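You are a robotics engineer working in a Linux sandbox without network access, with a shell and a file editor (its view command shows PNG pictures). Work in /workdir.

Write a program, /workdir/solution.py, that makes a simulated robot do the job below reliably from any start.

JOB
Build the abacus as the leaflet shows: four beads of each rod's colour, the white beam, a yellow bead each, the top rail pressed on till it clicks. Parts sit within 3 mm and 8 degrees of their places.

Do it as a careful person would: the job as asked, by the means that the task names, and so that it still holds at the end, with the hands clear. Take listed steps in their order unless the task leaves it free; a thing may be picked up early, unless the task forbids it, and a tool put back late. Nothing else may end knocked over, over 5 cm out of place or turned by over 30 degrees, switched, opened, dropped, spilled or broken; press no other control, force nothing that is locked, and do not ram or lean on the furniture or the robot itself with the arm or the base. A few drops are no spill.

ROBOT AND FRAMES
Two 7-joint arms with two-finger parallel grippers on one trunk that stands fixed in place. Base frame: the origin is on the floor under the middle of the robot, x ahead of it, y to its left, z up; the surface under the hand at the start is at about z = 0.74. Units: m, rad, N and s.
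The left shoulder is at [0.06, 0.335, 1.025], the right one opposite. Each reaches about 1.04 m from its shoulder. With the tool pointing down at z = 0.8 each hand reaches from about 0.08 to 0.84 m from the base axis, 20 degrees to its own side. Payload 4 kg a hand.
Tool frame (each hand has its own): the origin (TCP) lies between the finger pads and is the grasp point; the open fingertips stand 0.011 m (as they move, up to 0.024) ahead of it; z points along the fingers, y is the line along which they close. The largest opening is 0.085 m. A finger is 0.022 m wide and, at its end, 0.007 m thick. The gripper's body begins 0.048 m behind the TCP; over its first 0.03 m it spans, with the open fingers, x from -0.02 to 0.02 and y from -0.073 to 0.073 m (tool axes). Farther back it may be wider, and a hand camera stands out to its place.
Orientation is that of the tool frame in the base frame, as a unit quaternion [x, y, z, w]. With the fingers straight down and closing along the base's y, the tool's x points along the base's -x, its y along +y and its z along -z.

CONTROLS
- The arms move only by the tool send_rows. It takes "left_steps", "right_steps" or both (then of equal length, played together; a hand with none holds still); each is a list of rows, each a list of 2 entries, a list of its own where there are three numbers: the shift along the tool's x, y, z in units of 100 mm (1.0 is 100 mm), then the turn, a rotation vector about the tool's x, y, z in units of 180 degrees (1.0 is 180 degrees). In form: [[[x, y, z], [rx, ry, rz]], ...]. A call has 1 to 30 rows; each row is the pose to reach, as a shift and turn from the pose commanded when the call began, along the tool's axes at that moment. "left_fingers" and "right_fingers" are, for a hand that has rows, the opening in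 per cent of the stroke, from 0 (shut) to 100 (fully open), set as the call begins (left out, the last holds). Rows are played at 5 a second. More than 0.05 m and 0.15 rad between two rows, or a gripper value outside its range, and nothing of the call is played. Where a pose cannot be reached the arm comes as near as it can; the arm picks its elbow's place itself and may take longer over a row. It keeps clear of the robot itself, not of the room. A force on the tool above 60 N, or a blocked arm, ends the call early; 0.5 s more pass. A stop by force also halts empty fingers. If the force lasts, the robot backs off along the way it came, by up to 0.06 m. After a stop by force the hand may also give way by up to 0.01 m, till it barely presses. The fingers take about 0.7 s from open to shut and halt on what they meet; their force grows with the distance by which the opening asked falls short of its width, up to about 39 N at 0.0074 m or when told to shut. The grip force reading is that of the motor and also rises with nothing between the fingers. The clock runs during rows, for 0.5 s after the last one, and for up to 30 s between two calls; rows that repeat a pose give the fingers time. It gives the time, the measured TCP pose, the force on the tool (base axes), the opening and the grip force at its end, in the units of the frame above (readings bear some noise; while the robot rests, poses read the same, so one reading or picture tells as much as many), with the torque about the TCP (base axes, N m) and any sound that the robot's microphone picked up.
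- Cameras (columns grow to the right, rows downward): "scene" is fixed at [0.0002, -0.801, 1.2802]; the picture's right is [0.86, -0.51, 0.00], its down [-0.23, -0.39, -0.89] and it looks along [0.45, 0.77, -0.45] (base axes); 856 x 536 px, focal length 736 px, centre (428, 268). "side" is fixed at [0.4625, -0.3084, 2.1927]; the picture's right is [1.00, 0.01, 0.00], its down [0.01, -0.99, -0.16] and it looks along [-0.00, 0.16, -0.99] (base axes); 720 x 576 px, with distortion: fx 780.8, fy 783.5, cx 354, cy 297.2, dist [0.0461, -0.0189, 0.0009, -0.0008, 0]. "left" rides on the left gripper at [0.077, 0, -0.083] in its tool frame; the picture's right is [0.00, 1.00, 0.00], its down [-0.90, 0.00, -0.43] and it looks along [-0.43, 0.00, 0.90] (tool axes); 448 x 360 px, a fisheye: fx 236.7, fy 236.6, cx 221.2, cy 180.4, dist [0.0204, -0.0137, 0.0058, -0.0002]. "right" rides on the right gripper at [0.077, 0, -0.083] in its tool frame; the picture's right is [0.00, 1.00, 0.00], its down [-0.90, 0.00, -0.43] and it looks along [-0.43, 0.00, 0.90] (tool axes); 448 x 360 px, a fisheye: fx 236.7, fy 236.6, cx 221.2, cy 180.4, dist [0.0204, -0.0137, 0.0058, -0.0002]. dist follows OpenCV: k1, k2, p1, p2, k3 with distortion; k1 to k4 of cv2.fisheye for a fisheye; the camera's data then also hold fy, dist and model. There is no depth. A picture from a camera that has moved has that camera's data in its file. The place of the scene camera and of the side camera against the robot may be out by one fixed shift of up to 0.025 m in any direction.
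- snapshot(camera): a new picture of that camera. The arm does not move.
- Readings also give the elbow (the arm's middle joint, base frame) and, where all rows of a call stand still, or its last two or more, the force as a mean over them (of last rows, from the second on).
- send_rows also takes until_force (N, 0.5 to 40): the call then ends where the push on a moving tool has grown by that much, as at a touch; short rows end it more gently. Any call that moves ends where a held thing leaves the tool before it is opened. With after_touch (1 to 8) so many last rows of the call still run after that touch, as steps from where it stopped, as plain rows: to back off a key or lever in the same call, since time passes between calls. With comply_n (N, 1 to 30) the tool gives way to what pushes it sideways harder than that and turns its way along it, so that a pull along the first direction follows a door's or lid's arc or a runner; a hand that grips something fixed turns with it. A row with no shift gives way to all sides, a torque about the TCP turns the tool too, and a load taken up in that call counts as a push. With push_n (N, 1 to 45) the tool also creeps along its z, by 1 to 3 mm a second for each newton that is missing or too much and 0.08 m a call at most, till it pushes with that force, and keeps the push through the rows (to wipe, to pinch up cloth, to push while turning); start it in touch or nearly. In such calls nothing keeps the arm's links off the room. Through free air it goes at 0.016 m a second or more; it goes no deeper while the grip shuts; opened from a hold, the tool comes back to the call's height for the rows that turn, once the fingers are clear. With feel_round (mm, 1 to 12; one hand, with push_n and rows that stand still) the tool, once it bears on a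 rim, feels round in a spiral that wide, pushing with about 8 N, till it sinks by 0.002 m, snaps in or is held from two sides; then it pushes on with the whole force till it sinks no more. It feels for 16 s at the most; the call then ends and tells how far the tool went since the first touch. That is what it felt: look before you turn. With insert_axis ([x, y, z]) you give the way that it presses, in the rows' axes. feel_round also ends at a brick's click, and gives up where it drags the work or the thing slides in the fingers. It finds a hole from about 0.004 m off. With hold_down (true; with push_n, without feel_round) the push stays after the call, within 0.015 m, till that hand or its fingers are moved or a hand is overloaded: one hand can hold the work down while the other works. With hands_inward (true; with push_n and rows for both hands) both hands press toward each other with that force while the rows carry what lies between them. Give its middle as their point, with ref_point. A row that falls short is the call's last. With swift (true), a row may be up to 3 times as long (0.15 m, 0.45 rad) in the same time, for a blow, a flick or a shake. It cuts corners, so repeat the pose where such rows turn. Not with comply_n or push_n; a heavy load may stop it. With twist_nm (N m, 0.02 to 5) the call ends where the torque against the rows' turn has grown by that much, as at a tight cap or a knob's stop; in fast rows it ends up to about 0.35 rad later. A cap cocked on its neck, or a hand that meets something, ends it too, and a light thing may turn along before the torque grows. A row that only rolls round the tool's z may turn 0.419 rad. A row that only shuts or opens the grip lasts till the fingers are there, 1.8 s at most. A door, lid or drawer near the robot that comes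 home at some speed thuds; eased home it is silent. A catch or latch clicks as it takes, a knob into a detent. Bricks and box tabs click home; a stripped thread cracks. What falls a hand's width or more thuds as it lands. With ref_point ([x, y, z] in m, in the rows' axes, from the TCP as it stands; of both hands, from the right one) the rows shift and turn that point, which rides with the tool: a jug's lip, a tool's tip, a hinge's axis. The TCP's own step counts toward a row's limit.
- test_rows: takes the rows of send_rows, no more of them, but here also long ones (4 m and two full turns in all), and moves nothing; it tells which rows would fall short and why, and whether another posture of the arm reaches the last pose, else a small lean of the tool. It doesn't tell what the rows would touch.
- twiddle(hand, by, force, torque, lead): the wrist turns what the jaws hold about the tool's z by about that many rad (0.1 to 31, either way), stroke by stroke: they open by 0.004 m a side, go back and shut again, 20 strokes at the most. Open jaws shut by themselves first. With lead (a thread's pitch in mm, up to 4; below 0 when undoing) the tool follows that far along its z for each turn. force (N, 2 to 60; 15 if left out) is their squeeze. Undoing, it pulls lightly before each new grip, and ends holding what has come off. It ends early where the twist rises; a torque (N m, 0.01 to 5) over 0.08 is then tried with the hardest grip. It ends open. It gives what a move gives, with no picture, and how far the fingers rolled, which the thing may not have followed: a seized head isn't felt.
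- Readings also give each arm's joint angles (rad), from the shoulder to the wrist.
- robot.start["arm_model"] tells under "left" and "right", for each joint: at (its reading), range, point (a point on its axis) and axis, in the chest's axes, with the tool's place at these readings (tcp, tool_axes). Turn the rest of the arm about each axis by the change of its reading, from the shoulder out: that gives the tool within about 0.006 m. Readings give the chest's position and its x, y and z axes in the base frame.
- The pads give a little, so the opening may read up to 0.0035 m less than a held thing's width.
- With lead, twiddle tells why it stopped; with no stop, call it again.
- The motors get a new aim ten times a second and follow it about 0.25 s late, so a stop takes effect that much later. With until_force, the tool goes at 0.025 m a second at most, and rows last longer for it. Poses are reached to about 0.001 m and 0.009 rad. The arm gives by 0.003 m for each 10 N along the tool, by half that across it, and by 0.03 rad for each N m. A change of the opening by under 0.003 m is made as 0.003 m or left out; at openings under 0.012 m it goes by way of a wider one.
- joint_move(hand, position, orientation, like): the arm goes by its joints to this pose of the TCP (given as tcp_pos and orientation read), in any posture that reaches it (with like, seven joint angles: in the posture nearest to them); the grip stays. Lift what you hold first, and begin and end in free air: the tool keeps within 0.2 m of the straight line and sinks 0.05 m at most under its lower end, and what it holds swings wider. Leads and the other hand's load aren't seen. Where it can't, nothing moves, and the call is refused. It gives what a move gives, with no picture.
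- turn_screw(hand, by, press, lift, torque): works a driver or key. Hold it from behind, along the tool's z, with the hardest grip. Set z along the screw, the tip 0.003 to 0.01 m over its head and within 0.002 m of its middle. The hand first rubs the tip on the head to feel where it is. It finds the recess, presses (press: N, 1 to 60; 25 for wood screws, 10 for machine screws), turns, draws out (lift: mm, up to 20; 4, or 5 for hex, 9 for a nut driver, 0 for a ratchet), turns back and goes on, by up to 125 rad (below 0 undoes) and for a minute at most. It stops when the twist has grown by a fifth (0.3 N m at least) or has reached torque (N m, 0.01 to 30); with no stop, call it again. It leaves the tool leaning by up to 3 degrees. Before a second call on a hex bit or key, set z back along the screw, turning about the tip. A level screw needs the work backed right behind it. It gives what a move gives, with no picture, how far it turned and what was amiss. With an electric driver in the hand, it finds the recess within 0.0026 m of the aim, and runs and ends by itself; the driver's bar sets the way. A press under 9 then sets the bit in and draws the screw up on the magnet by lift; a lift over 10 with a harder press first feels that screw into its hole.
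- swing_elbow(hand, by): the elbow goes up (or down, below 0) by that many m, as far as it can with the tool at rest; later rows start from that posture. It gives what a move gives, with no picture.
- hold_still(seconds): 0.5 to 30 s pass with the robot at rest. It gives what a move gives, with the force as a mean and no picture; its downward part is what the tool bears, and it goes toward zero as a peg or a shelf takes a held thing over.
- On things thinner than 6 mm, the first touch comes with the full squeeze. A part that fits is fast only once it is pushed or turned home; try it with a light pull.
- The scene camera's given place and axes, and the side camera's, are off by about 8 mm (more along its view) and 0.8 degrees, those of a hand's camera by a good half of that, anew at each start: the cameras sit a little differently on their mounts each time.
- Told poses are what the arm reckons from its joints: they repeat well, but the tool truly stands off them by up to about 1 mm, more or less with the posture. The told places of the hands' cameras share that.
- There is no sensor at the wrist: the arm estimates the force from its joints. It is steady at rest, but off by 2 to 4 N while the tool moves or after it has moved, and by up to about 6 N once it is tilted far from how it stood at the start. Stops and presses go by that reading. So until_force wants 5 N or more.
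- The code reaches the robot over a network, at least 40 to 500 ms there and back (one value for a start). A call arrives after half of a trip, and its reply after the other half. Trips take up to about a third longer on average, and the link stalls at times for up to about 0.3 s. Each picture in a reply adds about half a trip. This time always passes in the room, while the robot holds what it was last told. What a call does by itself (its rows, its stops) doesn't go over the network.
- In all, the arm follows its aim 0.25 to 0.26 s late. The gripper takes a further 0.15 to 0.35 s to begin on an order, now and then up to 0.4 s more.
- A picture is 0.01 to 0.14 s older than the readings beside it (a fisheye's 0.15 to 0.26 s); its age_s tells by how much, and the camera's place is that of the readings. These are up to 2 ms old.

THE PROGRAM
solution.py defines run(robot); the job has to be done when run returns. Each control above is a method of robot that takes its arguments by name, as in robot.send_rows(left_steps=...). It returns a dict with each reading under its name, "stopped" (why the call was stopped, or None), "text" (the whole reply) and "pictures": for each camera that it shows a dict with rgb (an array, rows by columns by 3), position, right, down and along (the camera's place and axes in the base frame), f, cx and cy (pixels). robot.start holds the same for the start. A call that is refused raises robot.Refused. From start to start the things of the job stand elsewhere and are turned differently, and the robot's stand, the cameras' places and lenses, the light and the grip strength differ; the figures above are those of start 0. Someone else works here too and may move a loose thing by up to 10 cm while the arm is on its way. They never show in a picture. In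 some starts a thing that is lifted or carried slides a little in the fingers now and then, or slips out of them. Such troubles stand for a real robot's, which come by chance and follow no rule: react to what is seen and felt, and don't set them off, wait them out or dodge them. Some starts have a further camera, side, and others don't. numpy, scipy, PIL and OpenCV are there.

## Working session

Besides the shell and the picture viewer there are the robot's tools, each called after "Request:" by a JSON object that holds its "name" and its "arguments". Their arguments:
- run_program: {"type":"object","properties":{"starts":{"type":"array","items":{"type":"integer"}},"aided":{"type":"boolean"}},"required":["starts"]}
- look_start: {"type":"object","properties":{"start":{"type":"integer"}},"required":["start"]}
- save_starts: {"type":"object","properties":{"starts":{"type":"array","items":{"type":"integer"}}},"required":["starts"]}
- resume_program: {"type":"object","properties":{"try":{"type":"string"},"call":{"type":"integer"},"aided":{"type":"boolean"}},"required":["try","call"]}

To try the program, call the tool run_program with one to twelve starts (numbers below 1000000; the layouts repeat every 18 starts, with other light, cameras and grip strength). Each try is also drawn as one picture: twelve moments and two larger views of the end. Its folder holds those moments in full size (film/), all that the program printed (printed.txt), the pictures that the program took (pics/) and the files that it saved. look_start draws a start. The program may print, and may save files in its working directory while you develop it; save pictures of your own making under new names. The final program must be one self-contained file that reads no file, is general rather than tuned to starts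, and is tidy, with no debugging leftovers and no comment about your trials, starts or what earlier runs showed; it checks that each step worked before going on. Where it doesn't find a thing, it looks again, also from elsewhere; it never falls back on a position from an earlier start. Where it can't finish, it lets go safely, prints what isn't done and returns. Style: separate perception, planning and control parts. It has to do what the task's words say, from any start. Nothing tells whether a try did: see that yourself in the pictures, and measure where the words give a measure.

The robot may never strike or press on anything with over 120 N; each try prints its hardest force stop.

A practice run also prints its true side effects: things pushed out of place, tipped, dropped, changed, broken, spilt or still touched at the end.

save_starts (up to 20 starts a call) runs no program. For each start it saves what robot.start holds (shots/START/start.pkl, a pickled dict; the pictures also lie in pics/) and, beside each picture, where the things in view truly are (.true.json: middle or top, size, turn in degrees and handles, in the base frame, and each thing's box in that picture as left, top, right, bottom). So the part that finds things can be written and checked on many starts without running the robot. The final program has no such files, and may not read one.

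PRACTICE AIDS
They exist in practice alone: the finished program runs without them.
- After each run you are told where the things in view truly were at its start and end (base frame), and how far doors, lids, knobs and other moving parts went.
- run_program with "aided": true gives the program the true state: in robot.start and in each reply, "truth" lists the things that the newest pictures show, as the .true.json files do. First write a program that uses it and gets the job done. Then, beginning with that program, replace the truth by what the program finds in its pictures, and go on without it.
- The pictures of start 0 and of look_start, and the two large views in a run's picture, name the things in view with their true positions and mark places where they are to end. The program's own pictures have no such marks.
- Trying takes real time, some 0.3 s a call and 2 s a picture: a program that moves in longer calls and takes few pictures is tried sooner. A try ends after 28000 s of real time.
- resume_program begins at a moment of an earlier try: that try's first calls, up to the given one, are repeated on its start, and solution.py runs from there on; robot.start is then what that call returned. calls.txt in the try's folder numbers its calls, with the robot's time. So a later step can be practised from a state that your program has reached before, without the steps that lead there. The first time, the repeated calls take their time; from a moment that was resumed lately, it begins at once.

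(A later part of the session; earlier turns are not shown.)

```bash
cd /workdir && cat src/50_scene.py src/60_arm.py src/70_plan.py
```

```text
def upside_up(body):
    """Gives a part that is the same both ways up the pose in which its z points upward; a bead gets no spin."""
    axis = body.pose[:3, 2] * np.sign(body.pose[2, 2])
    if is_bead(body.name):
        body.pose = frame(body.place, turn_between(UP, axis))
    elif body.pose[2, 2] < 0:
        body.pose = body.pose @ frame(axes=turn(X * np.pi))
    return body


class Scene:
    """What is known of the table, kept up to date from the hands' pictures."""

    NEAREST_WALL = 0.55

    def __init__(self):
        self.table = Body("table", TABLE, frame(UP * TABLE_Z))
        self.wall = Body("wall", WALL, frame(Y * self.NEAREST_WALL))
        self.base = self.leaflet = self.dots = None
        self.boards, self.loose, self.built = [], [], []

    @property
    def standing(self):
        return [body for body in (self.base, self.leaflet) if body]

    @property
    def floors(self):
        return [self.table] + self.boards

    def obstacles(self, but=None):
        return [body for body in self.standing + [self.wall] + self.loose if body is not but]

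    def parts(self, name):
        return [body for body in self.loose if body.name == name]

    def place_base(self, views):
        """Searches the views for the base; tells whether it was found."""
        found = find_base(views, self.base.solids if self.base else base_solids(), [self.leaflet] if self.leaflet else [])
        if found is None or self.dots not in (None, found[1]):
            return False
        if self.base is None:
            self.dots = found[1]
            self.base = Body("base", base_solids(self.dots), found[0].pose)
        self.base.pose = found[0].pose
        return True

    def place_room(self, views):
        self.leaflet = find_leaflet(views) or self.leaflet
        edge = find_table_edge(views)
        if edge:
            self.wall.pose = frame(Y * max(edge, self.NEAREST_WALL))

    def calibrate(self, views):
        """Fits the cameras' mounts to the base and the beads, which all views must show in the same places."""
        beads = [bead.expect(6 * MM, 6 * MM, 10 * DEG, 0.01) for bead in find_beads(views, self.standing, [])]
        self.base.expect(6 * MM, 0.2 * MM, 0.1 * DEG, 2 * DEG, upright((*self.base.place[:2], TABLE_Z), yaw_of(self.base.pose)))
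        fit([self.base] + beads, views, self.standing[1:], (7, 5, 3, 2, 1.5, 1.5), calibrate=True)

    def take_stock(self, views):
        """Finds the boards and all loose parts anew."""
        self.boards = find_boards(views, self.standing) or self.boards
        self.loose = []
        self._discover(views, TABLE_AREA, ("beam", "rail"))

    def _discover(self, views, area, bars):
        for name in bars:
            bar = None if name in self.built else find_bar(name, views, self.standing, area)
            if bar:
                self.loose.append(self._rested(bar, views))
        self.loose += [self._rested(bead, views) for bead in find_beads(views, self.standing, self.loose, area)]

    def _rested(self, body, views):
        """Lays a part that is about level flat on the table or a board, and fits it there."""
        upside_up(body)
        foot = body.place[2] - KINDS[body.name].height / 2
        floor = min((TABLE_Z, TABLE_Z + BOARD_THICKNESS), key=lambda z: abs(z - foot))
        if tilt_of(body.pose) < (8 if is_bead(body.name) else 1.5) * DEG and abs(foot - floor) < 3 * MM:
            flat = upright(body.place + UP * (floor - foot), yaw_of(body.pose))
            fit([body.expect(3 * MM, 0.02 * MM, 0.01 * DEG, 2 * DEG, flat)], showing(body, views, self.standing, 3),
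                self.standing, (3, 2, 1.5))
        return upside_up(body)

    def check_base(self, view, others=()):
        """Refits the base to one view: True if it shows in its place, False if it does not, None if out of sight."""
        base, before = self.base, self.base.pose
        others = [*others, *self.standing[1:]]
        if match(base, [view], others)[0] < 200:
            return None
        for across, reaches in ((2 * MM, (3, 2, 1.5)), (8 * MM, (12, 8, 5, 3, 2, 1.5))):
            base.expect(across, 0.3 * MM, 0.1 * DEG, 5 * across, upright((*before[:2, 3], TABLE_Z), yaw_of(before)))
            if fit_and_rate(base, [view], others, reaches) > 0.55:
                return True
        base.pose = before
        return False

    def review(self, views, place, radius, held=()):
        """Brings the parts round a place up to date: refits them, drops those that are gone and adds new ones."""
        for board in self.boards:
            if flat_distance(board.place, place) < 0.2 + radius:
                fit([board.expect(MM, 0.1 * MM, 0.01 * DEG, 0.3 * DEG)], views, self.obstacles(), (3, 2, 1.5))
        for body in list(self.loose):
            extent = 0 if is_bead(body.name) else BAR_LENGTH / 2
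            others = self.obstacles(body) + list(held)
            if flat_distance(body.place, place) < radius + extent and showing(body, views[-1:], others):
                tilt = 8 * DEG if is_bead(body.name) else 2 * DEG
                fit([body.expect(5 * MM, 2 * MM, tilt, 3 * DEG)], views, others, (6, 4, 2.5, 1.5))
                if match(body, views[-1:], others)[1] > 0.5:
                    self._rested(body, views)
                else:
                    self.loose.remove(body)
        missing = [name for name in ("beam", "rail") if not self.parts(name) and name not in [h.name for h in held]]
        self._discover(views[-1:], around(place, radius + 0.1), missing)

    def shows_seated(self, step, views):
        """Whether the views show the step's part in its seat."""
        seat = self.base.pose @ step.seat
        body = Body(step.name, KINDS[step.name].solids[:1 if is_bead(step.name) else None], seat)
        share = fit_and_rate(body.expect(MM, MM, 0.5 * DEG, 0.5 * DEG), views, [self.base], (2.5, 1.5))
        distance, angle = offset(body.pose, seat)
        return share > 0.5 and distance < 3 * MM and angle < 4 * DEG

    def build_in(self, step):
        self.base.solids = self.base.solids + [solid.moved(step.seat) for solid in KINDS[step.name].solids
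                                               if not solid.mark]
        self.built.append(step.name)


# ============================================================================
# Planning
# ============================================================================

ROW_LENGTH, ROW_TURN = 0.035, 0.13
TRAVEL_Z = TABLE_Z + RAIL_TOP + 0.015
APPROACH = 0.06


def pointing_down(place, yaw, lean=(0, 0, 0)):
    """A tool pose; the lean is a rotation vector in the tool's axes."""
    return frame(place, turn(UP * yaw) @ FINGERS_DOWN @ turn(lean))


def yaw_and_lean(pose):
    lean = turn_between(-pose[2, :3], UP)
    return yaw_of(pose[:3, :3] @ lean.T @ FINGERS_DOWN), rotvec(lean)


def backed(pose, distance):
    return shifted(pose, -distance * pose[:3, 2])


def glide(start, end, laps=0, step=ROW_LENGTH):
    """The poses from start to end, a row apart; laps adds whole turns about the upright."""
    (yaw, lean), (end_yaw, end_lean) = yaw_and_lean(start), yaw_and_lean(end)
    shift, swing, sway = end[:3, 3] - start[:3, 3], wrap(end_yaw - yaw) + 2 * np.pi * laps, end_lean - lean
    rows = max(1, int(np.ceil(max(np.linalg.norm(shift) / step, (abs(swing) + np.linalg.norm(sway)) / ROW_TURN))))
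    return [pointing_down(start[:3, 3] + shift * k, yaw + swing * k, lean + sway * k)
            for k in np.arange(1, rows + 1) / rows]


class Arm:
    """The kinematics of one arm."""

    MOST_STRETCH, LEAST_STRETCH = 0.98, 0.35
    ROLL_PER_YAW = 0.88
    EASY_POSTURE = [0.0, 0.2, 0.0, 1.7, 0.0, 1.2, 0.0]

    def __init__(self, start, name):
        model = start["arm_model"][name]
        chest = frame(start["chest position"], Rotation.from_matrix(np.transpose(start["chest axes"])).as_matrix())
        self.side = 1 if name == "left" else -1
        self.angles, self.limits = np.array(model["at"]), np.array(model["range"])
        self.points, self.axes = apply(chest, model["point"]), unit(model["axis"]) @ chest[:3, :3].T
        self.tool = chest @ frame(model["tcp"], Rotation.from_matrix(np.transpose(model["tool_axes"])).as_matrix())
        self.shoulder, elbow, wrist = self.points[[1, 3, 5]]
        self.span = np.linalg.norm(elbow - self.shoulder) + np.linalg.norm(wrist - elbow)
        self.hand_length = np.linalg.norm(self.tool[:3, 3] - wrist)
        self.parked = pointing_down((0.3, 0.36 * self.side, 1.04), np.pi)

    def forward(self, angles):
        """The tool's pose, and a point and the axis of each joint."""
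        carry, points, axes = np.eye(4), [], []
        for point, axis, change in zip(self.points, self.axes, angles - self.angles):
            points.append(apply(carry, point))
            axes.append(carry[:3, :3] @ axis)
            spin = turn(axis * change)
            carry = carry @ frame(point - spin @ point, spin)
        return carry @ self.tool, np.array(points), np.array(axes)

    def elbows(self, angles, path):
        """The elbow's places while the tool follows the path by least joint motion; None if it cannot."""
        elbows = []
        for goal in path:
            for _ in range(6):
                tool, points, axes = self.forward(angles)
                error = np.r_[goal[:3, 3] - tool[:3, 3], rotvec(goal[:3, :3] @ tool[:3, :3].T)]
                if np.abs(error).max() < 2 * MM:
                    break
                slopes = np.vstack([np.cross(axes, tool[:3, 3] - points).T, axes.T])
                angles = angles + slopes.T @ np.linalg.solve(slopes @ slopes.T + 1e-6 * np.eye(6), error)
            else:
                return None
            if np.any((angles < self.limits[:, 0] + 0.05) | (angles > self.limits[:, 1] - 0.05)):
                return None
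            elbows.append(points[3])
        return np.array(elbows)

    def wrist(self, poses):
        """The wrist's place as seen from the shoulder."""
        return poses[..., :3, 3] - self.hand_length * poses[..., :3, 2] - self.shoulder

    def bearing(self, poses):
        wrist = self.wrist(poses)
        return np.arctan2(wrist[..., 1], wrist[..., 0])

    def strain(self, poses):
        """How awkward tool poses are for this arm; infinite out of reach."""
        stretch = np.linalg.norm(self.wrist(poses), axis=-1) / self.span
        roll = wrap(np.arctan2(poses[..., 0, 1], -poses[..., 1, 1]) - self.bearing(poses))
        tilt = np.arccos(np.clip(-poses[..., 2, 2], -1, 1))
        cost = (2 * (roll / np.pi) ** 4 + ramp(stretch, 0.93, self.MOST_STRETCH) ** 2 + (tilt / (45 * DEG)) ** 2
                + 2 * ramp(-self.side * poses[..., 1, 3], 0.0, 0.3) ** 2)
        return np.where((stretch < self.MOST_STRETCH) & (stretch > self.LEAST_STRETCH) & (tilt < 50 * DEG), cost, np.inf)

    def drawn_in(self, pose):
        """The pose, shifted level toward the shoulder as far as reach demands."""
        wrist = self.wrist(pose)
        excess = np.hypot(*wrist[:2]) - np.sqrt((self.MOST_STRETCH * self.span) ** 2 - wrist[2] ** 2) + 0.1 * MM
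        return shifted(pose, -unit(wrist * [1, 1, 0]) * max(excess, 0))

    def path(self, start, stops, roll):
        """Glides through the stops, turning the way round that the last joint, now at roll, has room for."""
        path = []
        for stop in stops:
            swing = wrap(yaw_and_lean(stop)[0] - yaw_and_lean(start)[0]) - (self.bearing(stop) - self.bearing(start))
            rolls = {laps: roll - self.side * self.ROLL_PER_YAW * (swing + 2 * np.pi * laps) for laps in (0, -1, 1)}
            laps = 0 if abs(rolls[0]) < 2.9 else min(rolls, key=lambda laps: abs(rolls[laps]))
            if max(offset(start, stop)) > 0.1 * MM or not path:
                path += glide(start, stop, laps)
            start, roll = stop, rolls[laps]
        return path


Grip = namedtuple("Grip", "cost hand body tool opening")
Threading = namedtuple("Threading", "cost tool lift")


def cheapest(bounds, assess, patience=40):
    """The option of least cost. The bounds are lower limits of the costs; assess gives an option or None."""
    best = None
    for index in np.argsort(bounds)[:patience]:
        if not np.isfinite(bounds[index]) or (best and best[0] <= bounds[index] + 0.05):
            break
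        option = assess(index)
        if option and (best is None or option[0] < best[0]):
            best = option
    return best


@functools.lru_cache(maxsize=None)
def grip_table(name):
    """Tool poses in a part's frame and their costs, by way of gripping and by depth.

    The fingers close across the part. The tool may pitch about their line, and for a bar also roll a little.
    """
    kind = KINDS[name]
    if is_bead(name):
        spins, pitches, rolls = range(0, 360, 15), (0, 12, -12, 24, -24, 36, -36, 50, -50, 70, -70, 90), (0,)
        shifts, least_depth = {0: 0.0, 5: 0.4, -5: 0.4}, 3 * MM
    else:
        spins, pitches, rolls = (0, 180), (0, 12, -12, 24, -24), (0, 6, -6, 12, -12, 18, -18, 24, -24)
        shifts, least_depth = {-10: 0.0, -30: 0.4, -50: 1.0, -70: 2.0}, 3 * MM - kind.height / 2
    depths = kind.height / 2 - np.arange(1, 10) * 1.5 * MM
    poses, costs = [], []
    for spin, pitch, roll, shift in itertools.product(spins, pitches, rolls, shifts):
        tool = pointing_down((shift * MM, 0, 0), 0, rotvec(turn(Y * pitch * DEG) @ turn(X * roll * DEG)))
        poses.append([upright((0, 0, 0), spin * DEG) @ backed(tool, fingertip(kind.width) - depth) for depth in depths])
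        cost = shifts[shift] + (pitch / 30) ** 2 + (roll / 10) ** 2 + (depths[0] - depths) / (7.5 * MM)
        costs.append(np.where(depths > least_depth - 1e-6 + kind.width / 2 * abs(np.sin(roll * DEG)), cost, np.inf))
    return np.array(poses), np.array(costs)


def squared_hold(name, hold):
    """A part's pose in the tool frame, with the turns that make no difference to the part taken out."""
    if not is_bead(name):
        return hold
    z = hold[:3, 2] * (-1 if hold[2, 2] > 0 else 1)
    y = unit(Y - z[1] * z)
    return frame(hold[:3, 3], np.c_[np.cross(y, z), y, z])


class Planner:
    """Chooses grips, places and paths. Only one hand is out at a time: the other is taken to be parked."""

    ELBOW_ROOM = 0.07
    REGRIP_COST = 4.0
    MOST_FALL = 0.088
    RELEASE_SLACK = 10 * MM

    def __init__(self, scene, hands):
        self.scene, self.hands = scene, hands
        self.failed_grips = []

    def fixtures(self, hand):
        """What a hand must keep well away from."""
        parked = [Body("hand", hand_solids(STROKE), other.arm.parked) for other in self.hands if other is not hand]
        return self.scene.standing + [self.scene.wall] + parked

    def raised(self, hand, pose):
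        """The pose, lifted till the hand and its load clear everything on the table."""
        return hand.arm.drawn_in(shifted(pose, UP * max(0, TRAVEL_Z - lowest(hand.solids(), pose))))

    def can_follow(self, hand, path):
        elbows = hand.arm.elbows(hand.angles, path)
        return elbows is not None and elbows[:, 1].max() < max(self.scene.wall.place[1] - self.ELBOW_ROOM,
                                                               elbows[0, 1] + 2 * MM)

    def route(self, hand, goal, then=()):
        """A free path for the hand to the goal, from where it can go on through the poses in then; or None."""
        over, onto = self.raised(hand, hand.aim), self.raised(hand, goal)
        inward = shifted(onto, hand.arm.parked[:3, 3] * [1.4, 0.5, 1] - onto[:3, 3])
        ways = [[over, onto, goal], [over, inward, onto, goal]]
        if flat_distance(hand.aim[:3, 3], goal[:3, 3]) < 0.12:
            ways.insert(0, [goal])
        bodies = self.fixtures(hand) + self.scene.loose + self.scene.floors
        for stops in ways:
            path = hand.arm.path(hand.aim, stops, hand.angles[6])
            checked = [hand.aim] + [pose for a, b in zip([hand.aim] + path, path) for pose in glide(a, b, step=0.015)]
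            gaps = clearance(hand.solids(), checked, bodies, 0.008)
            if gaps.min() > min(gaps[0], gaps[-1]) - 2 * MM and self.can_follow(hand, path + list(then)):
                return path
        return None

    def grip(self, hand, body, step):
        """The best grip of this hand on a lying part, or None."""
        best = self._grip(hand, body, step, 13 * MM, 0.0)
        if best is None or best.cost > 2.0:
            best = min(filter(None, (best, self._grip(hand, body, step, 7 * MM, 0.6))), default=None,
                       key=lambda grip: grip.cost)
        return best

    def _grip(self, hand, body, step, slack, extra):
        width = KINDS[body.name].width
        solids, floors = hand_solids(width + slack), self.scene.floors
        table, costs = grip_table(body.name)
        tools = body.pose @ table
        costs = extra + costs + hand.arm.strain(tools)
        open_to = np.isfinite(costs)
        tips = solids[:2] + finger_solids(width)[:2]
        costs[open_to] += np.where(clearance(tips, tools[open_to], floors, 2 * MM) > 1.1 * MM, 0, np.inf)
        ways = np.flatnonzero(np.isfinite(costs).any(1))
        depths = costs[ways].argmin(1)
        tools, costs, table = tools[ways, depths], costs[ways, depths], table[ways, depths]
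        if not len(ways):
            return None

        lifted = tools + np.outer(np.r_[UP, 0], [0, 0, 0, 5 * MM])
        room = np.minimum(clearance(solids, tools, [other for other in self.scene.loose if other is not body], 0.008),
                          clearance(solids, lifted, floors, 0.008))
        berth = clearance(solids, tools, self.fixtures(hand), 0.02)
        costs += np.where((room > MM) & (berth > 4 * MM), 3 * (1 - room / 0.008) ** 2 + 2 * (1 - berth / 0.02) ** 2, np.inf)
        costs += 0.15 * np.linalg.norm(tools[:, :3, 1] - hand.pose[:3, 1], axis=1)
        for failed in self.failed_grips:
            alike = np.linalg.norm(tools[:, :3, 3] - failed[:3, 3], axis=1) < 0.02
            costs += 1.5 * alike * (tools[:, :3, 1] @ failed[:3, 1]) ** 8
        threadings = {}

        def assess(index):
            tool, hold = tools[index], squared_hold(body.name, inverse(table[index]))
            key = (hold[[0, 1, 2], [2, 2, 2]].round(2) + 0.0).tobytes(), round(hold[0, 3], 2)
            if key not in threadings:
                threadings[key] = self.threading(hand, hold, step)
            onward = min(threadings[key].cost, self.REGRIP_COST) if threadings[key] else self.REGRIP_COST
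            before = backed(tool, APPROACH)
            approach = glide(before, tool, step=0.01)
            if (clearance(solids, approach, self.fixtures(hand) + self.scene.loose, 0.008).min() > 0.5 * MM
                    and self.route(hand, hand.arm.drawn_in(before), approach)):
                return Grip(costs[index] + onward - least_onward, hand, body, tool, width + slack)
            return None

        ideal = self.threading(hand, self.best_hold(body.name), step)
        least_onward = min(ideal.cost, self.REGRIP_COST) if ideal else self.REGRIP_COST
        best = cheapest(costs, assess)
        return best and best._replace(cost=best.cost + least_onward)

    @staticmethod
    def best_hold(name):
        return inverse(grip_table(name)[0][0, 0])

    def threading(self, hand, hold, step):
        """How to bring a part that is held so to its seat: the tool's pose there, and how far above to let go."""
        kind, seat = KINDS[step.name], self.scene.base.pose @ step.seat
        if abs(hold[1, 2]) > np.sin(15 * DEG):
            return None
        top = TRAVEL_Z + kind.height / 2 - seat[2, 3]
        most = min(self.MOST_FALL, ROD_TOP - 0.02 + kind.height / 2 - step.seat[2, 3]) if is_bead(step.name) else 0.0
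        spins = np.arange(0, 360, 15 if is_bead(step.name) else 180) * DEG
        tools = np.array([spun(seat, spin) @ inverse(hold) for spin in spins])
        bounds = (hand.arm.strain(np.array([shifted(tool, UP * (top - 0.01)) for tool in tools]))
                  + 0.5 * np.sin(spins) ** 2)
        lifts = np.linspace(top, 0, int(top / (3 * MM)) + 1)
        solids = hand_solids(kind.width + self.RELEASE_SLACK)

        def assess(index):
            gaps = clearance(solids, [shifted(tools[index], UP * lift) for lift in lifts], self.fixtures(hand), 4 * MM)
            free = np.logical_and.accumulate(gaps > 3 * MM)
            if not free[0] or lifts[free][-1] > most:
                return None
            fall = lifts[free][-1]
            return Threading(bounds[index] + ramp(fall, most - 0.025, most + 1e-6) * is_bead(step.name), tools[index], fall)

        return cheapest(bounds, assess)

    def resting(self, hand, step):
        """The tool's pose that lays the held part on a free spot of the table, handy for a better grip; or None."""
        name, hold = step.name, hand.hold
        kind, best_hold = KINDS[name], self.best_hold(name)
        taker = min(self.hands, key=lambda other: (self.threading(other, best_hold, step) or [np.inf])[0])
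        spins = np.arange(0, 360, 30) * DEG
        spots = itertools.product(np.arange(0.33, 0.66, 0.025), np.arange(-0.4, 0.41, 0.025))
        rests = np.array([upright((x, y, TABLE_Z + kind.height / 2), spin) for x, y in spots for spin in spins])
        level = upright((0, 0, 0)) @ inverse(hold)
        excess = max(0, angle_between(level[:3, 2], -UP) - 35 * DEG)
        tipped = frame(axes=turn(unit(np.cross(level[:3, 2], -UP)) * excess))
        solids = hand_solids(kind.width + self.RELEASE_SLACK) + finger_solids(kind.width)
        floor = min(lowest(kind.solids, tipped), lowest(solids, tipped @ level) - MM)
        tools = rests @ shifted(tipped @ level, UP * (-kind.height / 2 - floor))

        length = (kind.width if is_bead(name) else BAR_LENGTH) / 2 / MM
        footprint = [box((-length, -kind.width / 2 / MM, -5), (length, kind.width / 2 / MM, 20))]
        costs = hand.arm.strain(tools) + np.minimum(taker.arm.strain(rests @ inverse(best_hold)),
                                                    taker.arm.strain(rests @ spun(np.eye(4), np.pi) @ inverse(best_hold)))
        costs += 2 * np.linalg.norm(tools[:, :2, 3] - hand.pose[:2, 3], axis=1)
        costs[rests[:, 0, 3] - np.abs(rests[:, 0, 0]) * length * MM < 0.3] = np.inf
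        open_to = np.isfinite(costs)
        room = clearance(footprint, rests[open_to], self.scene.loose + self.scene.boards, 0.04)
        berth = clearance(footprint, rests[open_to], self.scene.standing, 0.11)
        costs[open_to] += np.where((room > 0.015) & (berth > 0.05), 2 * (1 - room / 0.04) + 3 * (1 - berth / 0.11), np.inf)

        def assess(index):
            tool = tools[index]
            above = shifted(tool, UP * APPROACH)
            if (clearance(solids, [tool], self.fixtures(hand) + self.scene.loose)[0] > 0.008
                    and self.route(hand, above, glide(above, tool))):
                return costs[index], tool
            return None

        best = cheapest(costs, assess)

    def inspections(self, hand, seat):
        """Poses that look at a seat from either side of the row of rods, the handier one first."""
        sides = []
        for side in (1, -1):
            place = apply(self.scene.base.pose, (seat[0, 3], side * 0.1, 0))
            poses = [self.raised(hand, pointing_down(place, yaw_of(self.scene.base.pose) + spin)) for spin in (0, np.pi)]
            pose = min(poses, key=lambda pose: hand.arm.strain(pose) + offset(pose, hand.pose)[1] / np.pi)
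            sides.append((np.linalg.norm(hand.arm.wrist(pose)) + flat_distance(pose[:3, 3], place), side, pose))
        return [pose for _, _, pose in sorted(sides)]

    def pressing(self, hand, point):
        """The tool's pose, as upright as reach allows, with the shut fingertips at a point."""
        outward = unit((point - hand.arm.shoulder) * [1, 1, 0])
        yaw = np.arctan2(outward[1], outward[0]) + np.pi
        tools = [backed(pointing_down(point, yaw, Y * lean * DEG), fingertip(0.0)) for lean in range(0, 36, 5)]
        return next((tool for tool in tools if np.isfinite(hand.arm.strain(shifted(tool, UP * 0.02)))), None)
```

```bash
cd /workdir && cat src/80_control.py dev/dev.py dev/survey_only.py dev/lib.py
```

```text
# ============================================================================
# Control
# ============================================================================

class Mishap(Exception):
    """A step did not go as planned."""


class Hand:
    """One arm with its gripper and its camera. The hold is the pose of the held part in the tool frame."""

    def __init__(self, robot, name):
        self.robot, self.name = robot, name
        self.arm, self.mount = Arm(robot.start, name), Mount()
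        self.held = self.hold = None
        self.heard = []
        self._read(robot.start)
        self.aim = self.pose

    def _read(self, reply):
        self.pose = frame(reply[f"{self.name}_tcp_pos"],
                          Rotation.from_quat(reply[f"{self.name}_orientation"]).as_matrix())
        self.angles = np.array(reply[f"{self.name}_joint angles"])
        self.opening = max(0.0, reply[f"{self.name}_width"])
        self.heard.append(str(reply.get("heard") or ""))

    def solids(self):
        load = [solid.moved(self.hold) for solid in KINDS[self.held].solids if not solid.mark] if self.held else []
        return hand_solids(self.opening) + load

    def look(self):
        picture = self.robot.snapshot(camera=self.name)["pictures"][self.name]
        return View(picture, self.mount, self.pose, self.opening)

    def play(self, path, fingers=None, **limits):
        """Moves through the poses; tells whether the last was reached. The limits are those of send_rows."""
        path = list(path) + [path[-1]]
        if fingers is not None:
            limits[f"{self.name}_fingers"] = float(np.clip(100 * fingers / STROKE, 0, 100))
        while path:
            poses = list(itertools.takewhile(lambda pose: offset(self.aim, pose)[1] < 2.8, path[:30]))
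            path = path[len(poses):]
            rows = [[(10 * local[:3, 3]).tolist(), (rotvec(local[:3, :3]) / np.pi).tolist()]
                    for local in inverse(self.aim) @ np.array(poses)]
            reply = self.robot.send_rows(**{f"{self.name}_steps": rows}, **limits)
            self._read(reply)
            self.aim = self.pose
            if self.held and self.opening < KINDS[self.held].height / 2:
                name, self.held = self.held, None
                raise Mishap(f"the {name} part slipped out of the {self.name} hand")
            if reply["stopped"] and "as much as was asked" not in reply["stopped"]:
                raise Mishap(reply["stopped"])
            distance, angle = offset(self.pose, poses[-1])
            if reply["stopped"] or distance > 3.5 * MM or angle > 2 * DEG:
                return False
            halfway = turn(rotvec(self.pose[:3, :3] @ poses[-1][:3, :3].T) / 2) @ poses[-1][:3, :3]
            self.aim = frame((self.pose[:3, 3] + poses[-1][:3, 3]) / 2, halfway)
        return True

    def move(self, goal, step=ROW_LENGTH, **options):
        return self.play(glide(self.aim, goal, step=step), **options)

    def set_fingers(self, opening):
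        self.play([self.aim], opening)

    def let_go(self):
        self.held = None
        self.set_fingers(self.opening + Planner.RELEASE_SLACK)

    def lift_elbow(self):
        self._read(self.robot.swing_elbow(hand=self.name, by=0.25))
        self.aim = self.pose

    def unwind(self):
        """Brings the arm from any posture into an easy one, with the hand parked."""
        self.lift_elbow()
        parked = self.arm.parked
        self._read(self.robot.joint_move(hand=self.name, position=parked[:3, 3].tolist(), like=Arm.EASY_POSTURE,
                                         orientation=Rotation.from_matrix(parked[:3, :3]).as_quat().tolist()))
        self.aim = self.pose


class Builder:
    """Does the steps of the leaflet, checks each and makes good what goes wrong."""

    TRIES = 10
    # Viewpoints of the left hand as x, y, z, yaw and pitch; the right hand's are their mirror images.
    SURVEY = ((0.42, 0.33, 1.0, 180, 0), (0.6, 0.33, 0.98, 180, 22), (0.58, 0.24, 0.98, 100, 0),
              (0.45, 0.08, 1.0, 140, 0), (0.58, 0.1, 0.98, 160, 25), (0.5, 0.22, 0.98, 255, 0))
    SECOND_SURVEY = ((0.33, 0.1, 0.97, 120, 0), (0.35, 0.38, 0.97, 100, 15), (0.6, 0.38, 0.97, 110, 15),
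                     (0.66, 0.4, 0.97, 185, 30), (0.66, 0.2, 0.97, 200, 30), (0.6, 0.0, 0.97, 130, 25),
                     (0.5, 0.05, 0.97, 230, 0))
    NUDGES = (0, 0), (0, 0), (1.3, 0), (-1.3, 0), (0, 1.3), (0, -1.3)

    def __init__(self, robot):
        self.robot = robot
        self.hands = [Hand(robot, "left"), Hand(robot, "right")]
        self.scene = Scene()
        self.planner = Planner(self.scene, self.hands)
        self.misses = 0

    # Getting about

    def travel(self, hand, goal, fingers=None):
        for other in self.hands:
            if other is not hand:
                self.park(other)
        self.go(hand, goal, fingers)

    def go(self, hand, goal, fingers=None):
        for _ in range(3):
            path = self.planner.route(hand, goal)
            if path is None:
                hand.move(self.planner.raised(hand, hand.aim))
                hand.lift_elbow()
            elif hand.play(path, fingers):
                return
        raise Mishap(f"the {hand.name} hand finds no way to {goal[:3, 3].round(2)}")

    def park(self, hand):
        if max(offset(hand.pose, hand.arm.parked)) > 0.03:
            self.go(hand, hand.arm.parked)
            if abs(hand.angles[2]) > 0.4:
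                hand.lift_elbow()

    # Looking

    def tour(self, hand, poses):
        views = []
        for pose in poses:
            try:
                self.travel(hand, self.planner.raised(hand, pose), None if hand.held else STROKE)
                views.append(hand.look())
            except Mishap as mishap:
                print(f"A viewpoint is left out: {mishap}.")
        return views

    def survey(self, viewpoints, hands=None):
        return [view for hand in hands or self.hands for view in self.tour(hand, [
            pointing_down((x, y * hand.arm.side, z), yaw * hand.arm.side * DEG, Y * pitch * DEG)
            for x, y, z, yaw, pitch in viewpoints])]

    def get_to_know(self):
        """Finds the base, calibrates the cameras on it and finds all else."""
        for hand in self.hands:
            hand.unwind()
        views = []
        for viewpoints in (self.SURVEY, self.SECOND_SURVEY):
            views += self.survey(viewpoints)
            self.scene.place_room(views)
            if self.scene.place_base(views):
                break
        else:
            raise Mishap("the base is nowhere to be seen")
        for hand in reversed(self.hands):
            bearing = hand.arm.bearing(pointing_down(self.scene.base.place, 0))
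            views += self.tour(hand, [pointing_down(self.scene.base.place, bearing + yaw * hand.arm.side * DEG)
                                      for yaw in (270, 180, 90)])
        self.scene.calibrate(views)
        self.scene.place_room(views)
        self.scene.take_stock(views)

    def find_base_again(self, hand):
        """Looks for a base that is not where it was."""
        print("The base is not where it was: looking for it.")
        place, views = self.scene.base.place, []
        bearing = hand.arm.bearing(pointing_down(place, 0))
        for shift, yaw in (((-0.04, 0), 180), ((0, 0.08), 120), ((0, -0.08), 240), ((0.06, 0), 180)):
            views += self.tour(hand, [pointing_down((*place[:2] + shift, TRAVEL_Z + 0.06), bearing + yaw * hand.arm.side * DEG)])
            if len(views) > 1 and self.scene.place_base(views):
                return
        if not self.scene.place_base(views + self.survey(self.SURVEY, [hand])):
            raise Mishap("the base is nowhere to be seen")

    def look(self, hand):
        """Takes a picture, and measures in it how the part is held and whether the base stands where it did."""
        view, held = hand.look(), []
        if hand.held:
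            solids = [solid for solid in KINDS[hand.held].solids if solid.paint != "hole" or not is_bead(hand.held)]
            held = [Body(hand.held, solids, hand.pose @ hand.hold)]
            if find_in_hand(held[0], view, self.scene.standing) < 0.4:
                raise Mishap(f"the {hand.held} part does not show in the {hand.name} hand")
            hand.hold = squared_hold(hand.held, inverse(hand.pose) @ held[0].pose)
        if self.scene.check_base(view, held) is False:
            self.find_base_again(hand)
            return None, held
        return view, held

    def choose_grip(self, step, favourite=None):
        """The best grip on any part that the step can use; looks for such parts anew where there is none."""
        if favourite and favourite.body in self.scene.loose:
            grip = self.planner.grip(favourite.hand, favourite.body, step)
            if grip:
                return grip
        for viewpoints in ((), self.SURVEY, self.SURVEY + self.SECOND_SURVEY):
            if viewpoints:
                print(f"No {step.name} part to be gripped is known: looking again.")
                views = self.survey(viewpoints)
                self.scene.place_base(views)
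                self.scene.take_stock(views)
            grips = [self.planner.grip(hand, body, step) for body in self.scene.parts(step.name) for hand in self.hands]
            if any(grips):
                return min(filter(None, grips), key=lambda grip: grip.cost)
        raise LookupError(f"no {step.name} part is found that a hand can grip")

    # Handling

    def pick(self, step):
        """Homes in on a part, looking at it from high up and from close by, and grips it."""
        grip, views = None, []
        for _ in range(10):
            grip = self.choose_grip(step, grip)
            hand = grip.hand
            before = hand.arm.drawn_in(backed(grip.tool, APPROACH))
            distance, angle = offset(hand.pose, before)
            if views and distance < 0.01 and angle < 10 * DEG:
                break
            if not views or flat_distance(hand.pose[:3, 3], before[:3, 3]) > 0.09:
                before, views = self.planner.raised(hand, before), []
            self.travel(hand, before, grip.opening)
            view, _ = self.look(hand)
            views = views[-1:] + [view] if view else []
            if views:
                self.scene.review(views, grip.body.place, 0.1)
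        else:
            raise Mishap(f"the {step.name} part does not stay put")

        self.planner.failed_grips.append(grip.tool)
        near = backed(grip.tool, APPROACH / 2)
        hand.play(glide(hand.aim, near) + glide(near, grip.tool, step=5 * MM), grip.opening, until_force=9)
        if offset(hand.pose, grip.tool)[0] > 2.5 * MM:
            hand.move(before)
            raise Mishap(f"the fingers met something on their way to the {step.name} part")
        hand.set_fingers(0.0)
        if not -4 * MM < hand.opening - KINDS[step.name].width < 7 * MM:
            hand.set_fingers(grip.opening)
            hand.move(before)
            raise Mishap(f"the fingers did not close on the {step.name} part as they should")
        self.planner.failed_grips.pop()
        self.scene.loose.remove(grip.body)
        hand.held, hand.hold = step.name, squared_hold(step.name, inverse(grip.tool) @ grip.body.pose)
        hand.hold[1, 3] = 0.0
        hand.move(hand.arm.drawn_in(shifted(hand.aim, UP * APPROACH)), step=0.015)
        return hand

    def put_down(self, hand, step):
        """Lays the held part on a free spot of the table."""
        for seen in (False, False, False, True):
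            tool = self.planner.resting(hand, step)
            if tool is None:
                raise Mishap(f"there is no free spot for the {step.name} part")
            above = shifted(tool, UP * APPROACH)
            if seen or flat_distance(hand.pose[:3, 3], tool[:3, 3]) < 0.03:
                break
            self.travel(hand, self.planner.raised(hand, above))
            view, held = self.look(hand)
            if view:
                self.scene.review([view], tool[:3, 3], 0.12, held)
        self.travel(hand, shifted(tool, UP * 0.02))
        hand.move(tool, step=2 * MM, until_force=6)
        body = upside_up(part(step.name, hand.pose @ hand.hold))
        hand.let_go()
        hand.move(above)
        body.pose = upright((*body.place[:2], TABLE_Z + KINDS[step.name].height / 2), yaw_of(body.pose))
        self.scene.loose.append(body)

    def line_up(self, hand, step):
        """Carries the part to its rod, measuring both on the way; gives the plan for the rest, or None."""
        measured = False
        for _ in range(6):
            plan = self.planner.threading(hand, hand.hold, step)
            if plan is None:
                return None
            goal = self.planner.raised(hand, plan.tool)
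            if not is_bead(step.name):
                across = self.scene.base.pose[:3, 1]
                goal = hand.arm.drawn_in(shifted(goal, -0.075 * across * np.sign(across @ hand.arm.wrist(goal))))
            distance, angle = offset(hand.pose, goal)
            if measured and distance < 0.012 and angle < 6 * DEG:
                return plan
            self.travel(hand, goal)
            measured = self.look(hand)[0] is not None
        raise Mishap(f"the {step.name} part does not stay lined up")

    def thread(self, hand, step, plan):
        """Lowers the held part over the rods as far as the hand can go, and lets go of it."""
        tool = shifted(plan.tool, self.scene.base.pose[:3, :2] @ self.NUDGES[self.misses % len(self.NUDGES)] * MM)
        tips = ROD_TOP + KINDS[step.name].height / 2 - step.seat[2, 3]
        entry, inside, end = (shifted(tool, UP * lift) for lift in (tips + 6 * MM, max(tips - 8 * MM, plan.lift), plan.lift))
        over = self.planner.raised(hand, tool)
        if offset(hand.pose, over)[0] > 0.02:
            self.travel(hand, over)
        path = glide(hand.aim, entry) + [entry] + glide(entry, inside, step=2 * MM) + glide(inside, end, step=5 * MM)
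        if not hand.play(path, until_force=7):
            if hand.pose[2, 3] > tool[2, 3] + tips - 4 * MM:
                self.misses += 1
                hand.move(over)
                raise Mishap(f"the {step.name} part missed the rod")
            hand.move(shifted(hand.aim, UP * (end[2, 3] - hand.aim[2, 3])), step=2 * MM, until_force=10)
        hand.let_go()
        hand.move(self.planner.raised(hand, hand.aim))

    def press_home(self, hand, step):
        """Presses on the rail's middle with shut fingers, harder each time, till it has clicked."""
        def clicked():
            return any("snap" in sound or "click" in sound for sound in hand.heard)

        top = apply(self.scene.base.pose, UP * RAIL_TOP)
        tool = self.planner.pressing(hand, top)
        if tool is None:
            raise Mishap("the rail is out of reach")
        self.travel(hand, hand.arm.drawn_in(shifted(tool, UP * 0.025)), 0.0)
        if hand.move(shifted(tool, -UP * 0.012), step=2 * MM, until_force=6):
            raise Mishap("the rail is not on the base")
        for force in (15, 30, 45):
            hand.play([hand.aim] * 8, push_n=force, insert_axis=(-hand.pose[2, :3]).tolist())
            if clicked():
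                break
        height = hand.pose[2, 3] - tool[2, 3]
        hand.move(shifted(hand.aim, UP * 0.05))
        if not clicked() or height > 2.5 * MM:
            raise Mishap(f"the rail did not click home and stands {height / MM:.0f} mm high")

    def is_seated(self, hand, step):
        for pose in self.planner.inspections(hand, step.seat):
            self.travel(hand, pose)
            view, _ = self.look(hand)
            if view and self.scene.shows_seated(step, [view]):
                return True
        return False

    def do_step(self, step):
        """Brings one part to its seat; tells whether it is there."""
        self.misses, last = 0, None
        for hand in self.hands:
            hand.heard = []
        for _ in range(self.TRIES):
            try:
                if last is None:
                    hand = next((hand for hand in self.hands if hand.held), None) or self.pick(step)
                    plan = self.line_up(hand, step)
                    if plan is None:
                        self.put_down(hand, step)
                        continue
                    self.thread(hand, step, plan)
                    last = hand
                if step.name == "rail":
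                    self.press_home(last, step)
                if self.is_seated(last, step):
                    self.scene.build_in(step)
                    return True
                last = None
                raise Mishap("it does not show in its seat")
            except Mishap as mishap:
                print(f"{step.title}: {mishap}.")
        return False

    def build(self):
        """Does all steps; gives the titles of those that are not done."""
        self.get_to_know()
        steps = leaflet_steps(self.scene.dots)
        for index, step in enumerate(steps):
            if not self.do_step(step):
                return [step.title for step in steps[index:]]
        return []


def run(robot):
    builder = Builder(robot)
    undone = builder.build()
    for hand in builder.hands:
        builder.park(hand)
    print("Not done: " + ", ".join(undone) if undone else "The abacus is built.")


# ---- development only ----
import pickle, time, traceback
np.set_printoptions(precision=3, suppress=True, linewidth=200)
LOG = []; DBG = open('debug.txt', 'w'); _print = print
def dbg(*a): _print(*a, file=DBG, flush=True)
def print(*a): _print(*a); dbg('##', *a)
class Recorder:
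    def __init__(s, robot): s.robot, s.start, s.Refused, s.n = robot, robot.start, robot.Refused, 0; LOG.append(('start', {}, robot.start))
    def __getattr__(s, name):
        def call(**kw):
            r = getattr(s.robot, name)(**kw); s.n += 1; LOG.append((name, kw, r))
            if name != 'snapshot':
                h = kw.get('hand') or ('left' if 'left_steps' in kw else 'right')
                dbg(f'[{s.n}]', name, h, len(kw.get(h + '_steps', ())), {k: v for k, v in kw.items() if k.endswith(('fingers', 'force', '_n'))}, 't', r['clock'], r[h + '_tcp_pos'], 'q', np.round(r[h + '_joint angles'], 2).tolist(), 'ey', r[h + '_elbow'][1], 'w', r[h + '_width'], 'F', r[h + '_force'],
                    [l[:90] for l in r['text'].split('\n') if not l.startswith(('left', 'right', 'chest', 'clock', 'stops so'))])
            else: dbg(f'[{s.n}] snap', kw['camera'])
            return r
        return call
def _pose(p): return f'{(p[:3, 3] / MM).round(1)} yaw {yaw_of(p) / DEG:.1f} tilt {tilt_of(p) / DEG:.1f}'
def _after(owner, name, say):
    old = getattr(owner, name) if not isinstance(owner, dict) else owner[name]
    def new(*a, **k):
        t = time.process_time(); r = old(*a, **k); dbg('   ', name, f'{time.process_time() - t:.1f}s', say(r, *a)); return r
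    if isinstance(owner, dict): owner[name] = new
    else: setattr(owner, name, new)
_after(Scene, 'take_stock', lambda r, s, v: ''.join(f'\n      {b.name} {_pose(b.pose)}' for b in s.standing + [s.wall] + s.boards + s.loose))
_after(Scene, 'calibrate', lambda r, s, v: [((m.pose[:3, 3] / MM).round(1), (rotvec(m.pose[:3, :3]) / DEG).round(2)) for m in {id(x.mount): x.mount for x in v}.values()])
_after(Scene, 'check_base', lambda r, s, v, o=(): f'{r} {_pose(s.base.pose)} {np.round(match(s.base, [v], list(o) + s.standing[1:]), 2)}')
_after(Scene, 'review', lambda r, s, v, p, *a: f'n={len(s.loose)} ' + '; '.join(f'{b.name} {_pose(b.pose)}' for b in s.loose if flat_distance(b.place, p) < 0.02))
_after(Scene, 'shows_seated', lambda r, s, st, v: f'{st.title} {r} {np.round(match(Body("b", KINDS[st.name].solids[:1 if is_bead(st.name) else None], s.base.pose @ st.seat), v, [s.base]), 2)}')
_after(globals(), 'find_in_hand', lambda r, b, v, o: f'{r:.2f} {(apply(inverse(v.hand.pose), b.place) / MM).round(1)} axis {(v.hand.pose[:3, :3].T @ b.pose[:3, 2] / DEG).round(1)[:2]} {_pose(b.pose)}')
_after(Builder, 'choose_grip', lambda g, *a: f'{g.hand.name} cost {g.cost:.2f} open {g.opening:.3f} {g.body.name} {_pose(g.body.pose)} yaw/lean {np.round(np.hstack(yaw_and_lean(g.tool)) / DEG)} hold {(inverse(g.tool) @ g.body.pose)[:3, 3].round(4) / MM} {((inverse(g.tool) @ g.body.pose)[:2, 2] / DEG).round()}')
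_after(Builder, 'line_up', lambda p, *a: p and f'cost {p.cost:.2f} lift {p.lift / MM:.0f} yaw/lean {np.round(np.hstack(yaw_and_lean(p.tool)) / DEG)}')
_after(Planner, 'resting', lambda p, *a: p is not None and _pose(p))
_run = run
def run(robot):
    try: _run(Recorder(robot))
    except Exception: dbg(traceback.format_exc()); raise
    finally:
        for _, _, r in LOG[1:]:
            for p in r.get('pictures', {}).values(): p['rgb'] = None
        pickle.dump(LOG, open('log.pkl', 'wb'))
def _build(self):
    self.get_to_know(); return []
Builder.build = _build
import pickle,glob,json,time,sys
for _f in sorted(glob.glob('/workdir/src/[1-8]*.py')): exec(compile(open(_f).read(),_f,'exec'))
np.set_printoptions(precision=2,suppress=True,linewidth=200)
def overlay(view,bodies,others=(),S=3,reach=2.0,crop=None):
    im=cv2.resize(view.rgb[...,::-1].clip(0,255).astype('uint8'),None,fx=S,fy=S,interpolation=cv2.INTER_CUBIC)
    for b in bodies:
        t=Trace(view,b,list(bodies)+list(others),reach)
        for p,n,o,s in zip(t.pixels,t.normals,t.offsets,t.strengths):
            q=(p+0.5)*S-0.5
            cv2.circle(im,tuple(np.round(q*16).astype(int)),14,(0,255,0) if s>0.15 and abs(o)<1 else ((0,200,255) if s>0.15 else (255,0,255)),-1,cv2.LINE_AA,4)
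    if crop: im=im[crop[1]*S:crop[3]*S,crop[0]*S:crop[2]*S]
    return im
def tile(ims,n,path='/workdir/dev/a.png'):
    h=max(i.shape[0] for i in ims);w=max(i.shape[1] for i in ims)
    ims=[np.pad(i,((0,h-i.shape[0]),(0,w-i.shape[1]),(0,0))) for i in ims]
    while len(ims)%n: ims.append(np.zeros_like(ims[0]))
    cv2.imwrite(path,np.vstack([np.hstack(ims[i:i+n]) for i in range(0,len(ims),n)]))
def truth(start):
    th={}
    for f in glob.glob(f'/workdir/shots/{start%18}/pics/*.true.json'):
        for t in json.load(open(f))['things']: th[(t['name'],tuple(t['centre']))]=t
    return list(th.values())
```

Request:
{"name": "run_program", "arguments": {"starts": [3,17]}}

```text
start 3: the program ran to its end; ended at 130 s after 43 calls; force stops 0; side effects: none; picture: runs/008_start3/film.png
truly, at the start (base frame, m): abacus base middle [0.556, -0.005, 0.824], turned -161.0 degrees; red bead middle [0.796, 0.25, 0.757], turned -112.0 degrees; red bead middle [0.768, 0.103, 0.752], turned -60.0 degrees; red bead middle [0.83, 0.317, 0.753], turned -120.0 degrees; red bead middle [0.622, -0.208, 0.757], turned -67.0 degrees; yellow bead middle [0.687, 0.132, 0.757], turned 134.0 degrees; blue bead middle [0.706, 0.243, 0.757], turned -11.0 degrees; blue bead middle [0.765, 0.182, 0.757], turned -123.0 degrees; blue bead middle [0.386, 0.203, 0.749], turned 53.0 degrees; blue bead middle [0.606, -0.444, 0.749], turned -70.0 degrees; yellow bead middle [0.533, 0.31, 0.757], turned -149.0 degrees; green bead middle [0.816, -0.292, 0.752], turned 100.0 degrees; green bead middle [0.554, 0.248, 0.757], turned 101.0 degrees; green bead middle [0.673, -0.263, 0.757], turned 98.0 degrees; green bead middle [0.475, -0.434, 0.749], turned 73.0 degrees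; yellow bead middle [0.51, -0.239, 0.757], turned 155.0 degrees
truly, at the end (base frame, m): abacus base middle [0.556, -0.005, 0.824], turned -161.0 degrees; red bead middle [0.796, 0.25, 0.757], turned -112.0 degrees; red bead middle [0.768, 0.103, 0.752], turned -60.0 degrees; red bead middle [0.83, 0.317, 0.753], turned -120.0 degrees; red bead middle [0.622, -0.208, 0.757], turned -67.0 degrees; yellow bead middle [0.687, 0.132, 0.757], turned 134.0 degrees; blue bead middle [0.706, 0.243, 0.757], turned -11.0 degrees; blue bead middle [0.765, 0.182, 0.757], turned -123.0 degrees; blue bead middle [0.386, 0.203, 0.749], turned 53.0 degrees; blue bead middle [0.606, -0.444, 0.749], turned -70.0 degrees; yellow bead middle [0.533, 0.31, 0.757], turned -149.0 degrees; green bead middle [0.816, -0.292, 0.752], turned 100.0 degrees; green bead middle [0.554, 0.248, 0.757], turned 101.0 degrees; green bead middle [0.673, -0.263, 0.757], turned 98.0 degrees; green bead middle [0.475, -0.434, 0.749], turned 73.0 degrees; yellow bead middle [0.51, -0.239, 0.757], turned 155.0 degrees
The abacus is built.

start 17: the program ran to its end; ended at 125 s after 43 calls; force stops 0; side effects: none; picture: runs/008_start17/film.png
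truly, at the start (base frame, m): abacus base middle [0.585, 0.027, 0.824], turned -5.0 degrees; red bead middle [0.563, 0.354, 0.757], turned 156.0 degrees; red bead middle [0.635, 0.362, 0.757], turned -42.0 degrees; red bead middle [0.59, 0.2, 0.757], turned -86.0 degrees; red bead middle [0.602, -0.158, 0.757], turned 116.0 degrees; yellow bead middle [0.741, 0.404, 0.757], turned 29.0 degrees; blue bead middle [0.642, 0.274, 0.757], turned 177.0 degrees; blue bead middle [0.575, 0.278, 0.757], turned -3.0 degrees; blue bead middle [0.369, 0.324, 0.749], turned -157.0 degrees; blue bead middle [0.485, -0.225, 0.757], turned -67.0 degrees; yellow bead middle [0.428, 0.298, 0.749], turned 25.0 degrees; green bead middle [0.587, -0.229, 0.757], turned -10.0 degrees; green bead middle [0.406, 0.188, 0.749], turned 77.0 degrees; green bead middle [0.584, -0.348, 0.757], turned -22.0 degrees; green bead middle [0.511, -0.167, 0.757], turned -90.0 degrees; yellow bead middle [0.374, -0.186, 0.749], turned -155.0 degrees
truly, at the end (base frame, m): abacus base middle [0.585, 0.027, 0.824], turned -5.0 degrees; red bead middle [0.563, 0.354, 0.757], turned 156.0 degrees; red bead middle [0.635, 0.362, 0.757], turned -42.0 degrees; red bead middle [0.59, 0.2, 0.757], turned -86.0 degrees; red bead middle [0.602, -0.158, 0.757], turned 116.0 degrees; yellow bead middle [0.741, 0.404, 0.757], turned 29.0 degrees; blue bead middle [0.642, 0.274, 0.757], turned 177.0 degrees; blue bead middle [0.575, 0.278, 0.757], turned -3.0 degrees; blue bead middle [0.369, 0.324, 0.749], turned -157.0 degrees; blue bead middle [0.485, -0.225, 0.757], turned -67.0 degrees; yellow bead middle [0.428, 0.298, 0.749], turned 25.0 degrees; green bead middle [0.587, -0.229, 0.757], turned -10.0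 degrees; green bead middle [0.406, 0.188, 0.749], turned 77.0 degrees; green bead middle [0.584, -0.348, 0.757], turned -22.0 degrees; green bead middle [0.511, -0.167, 0.757], turned -90.0 degrees; yellow bead middle [0.374, -0.186, 0.749], turned -155.0 degrees
The abacus is built.
```

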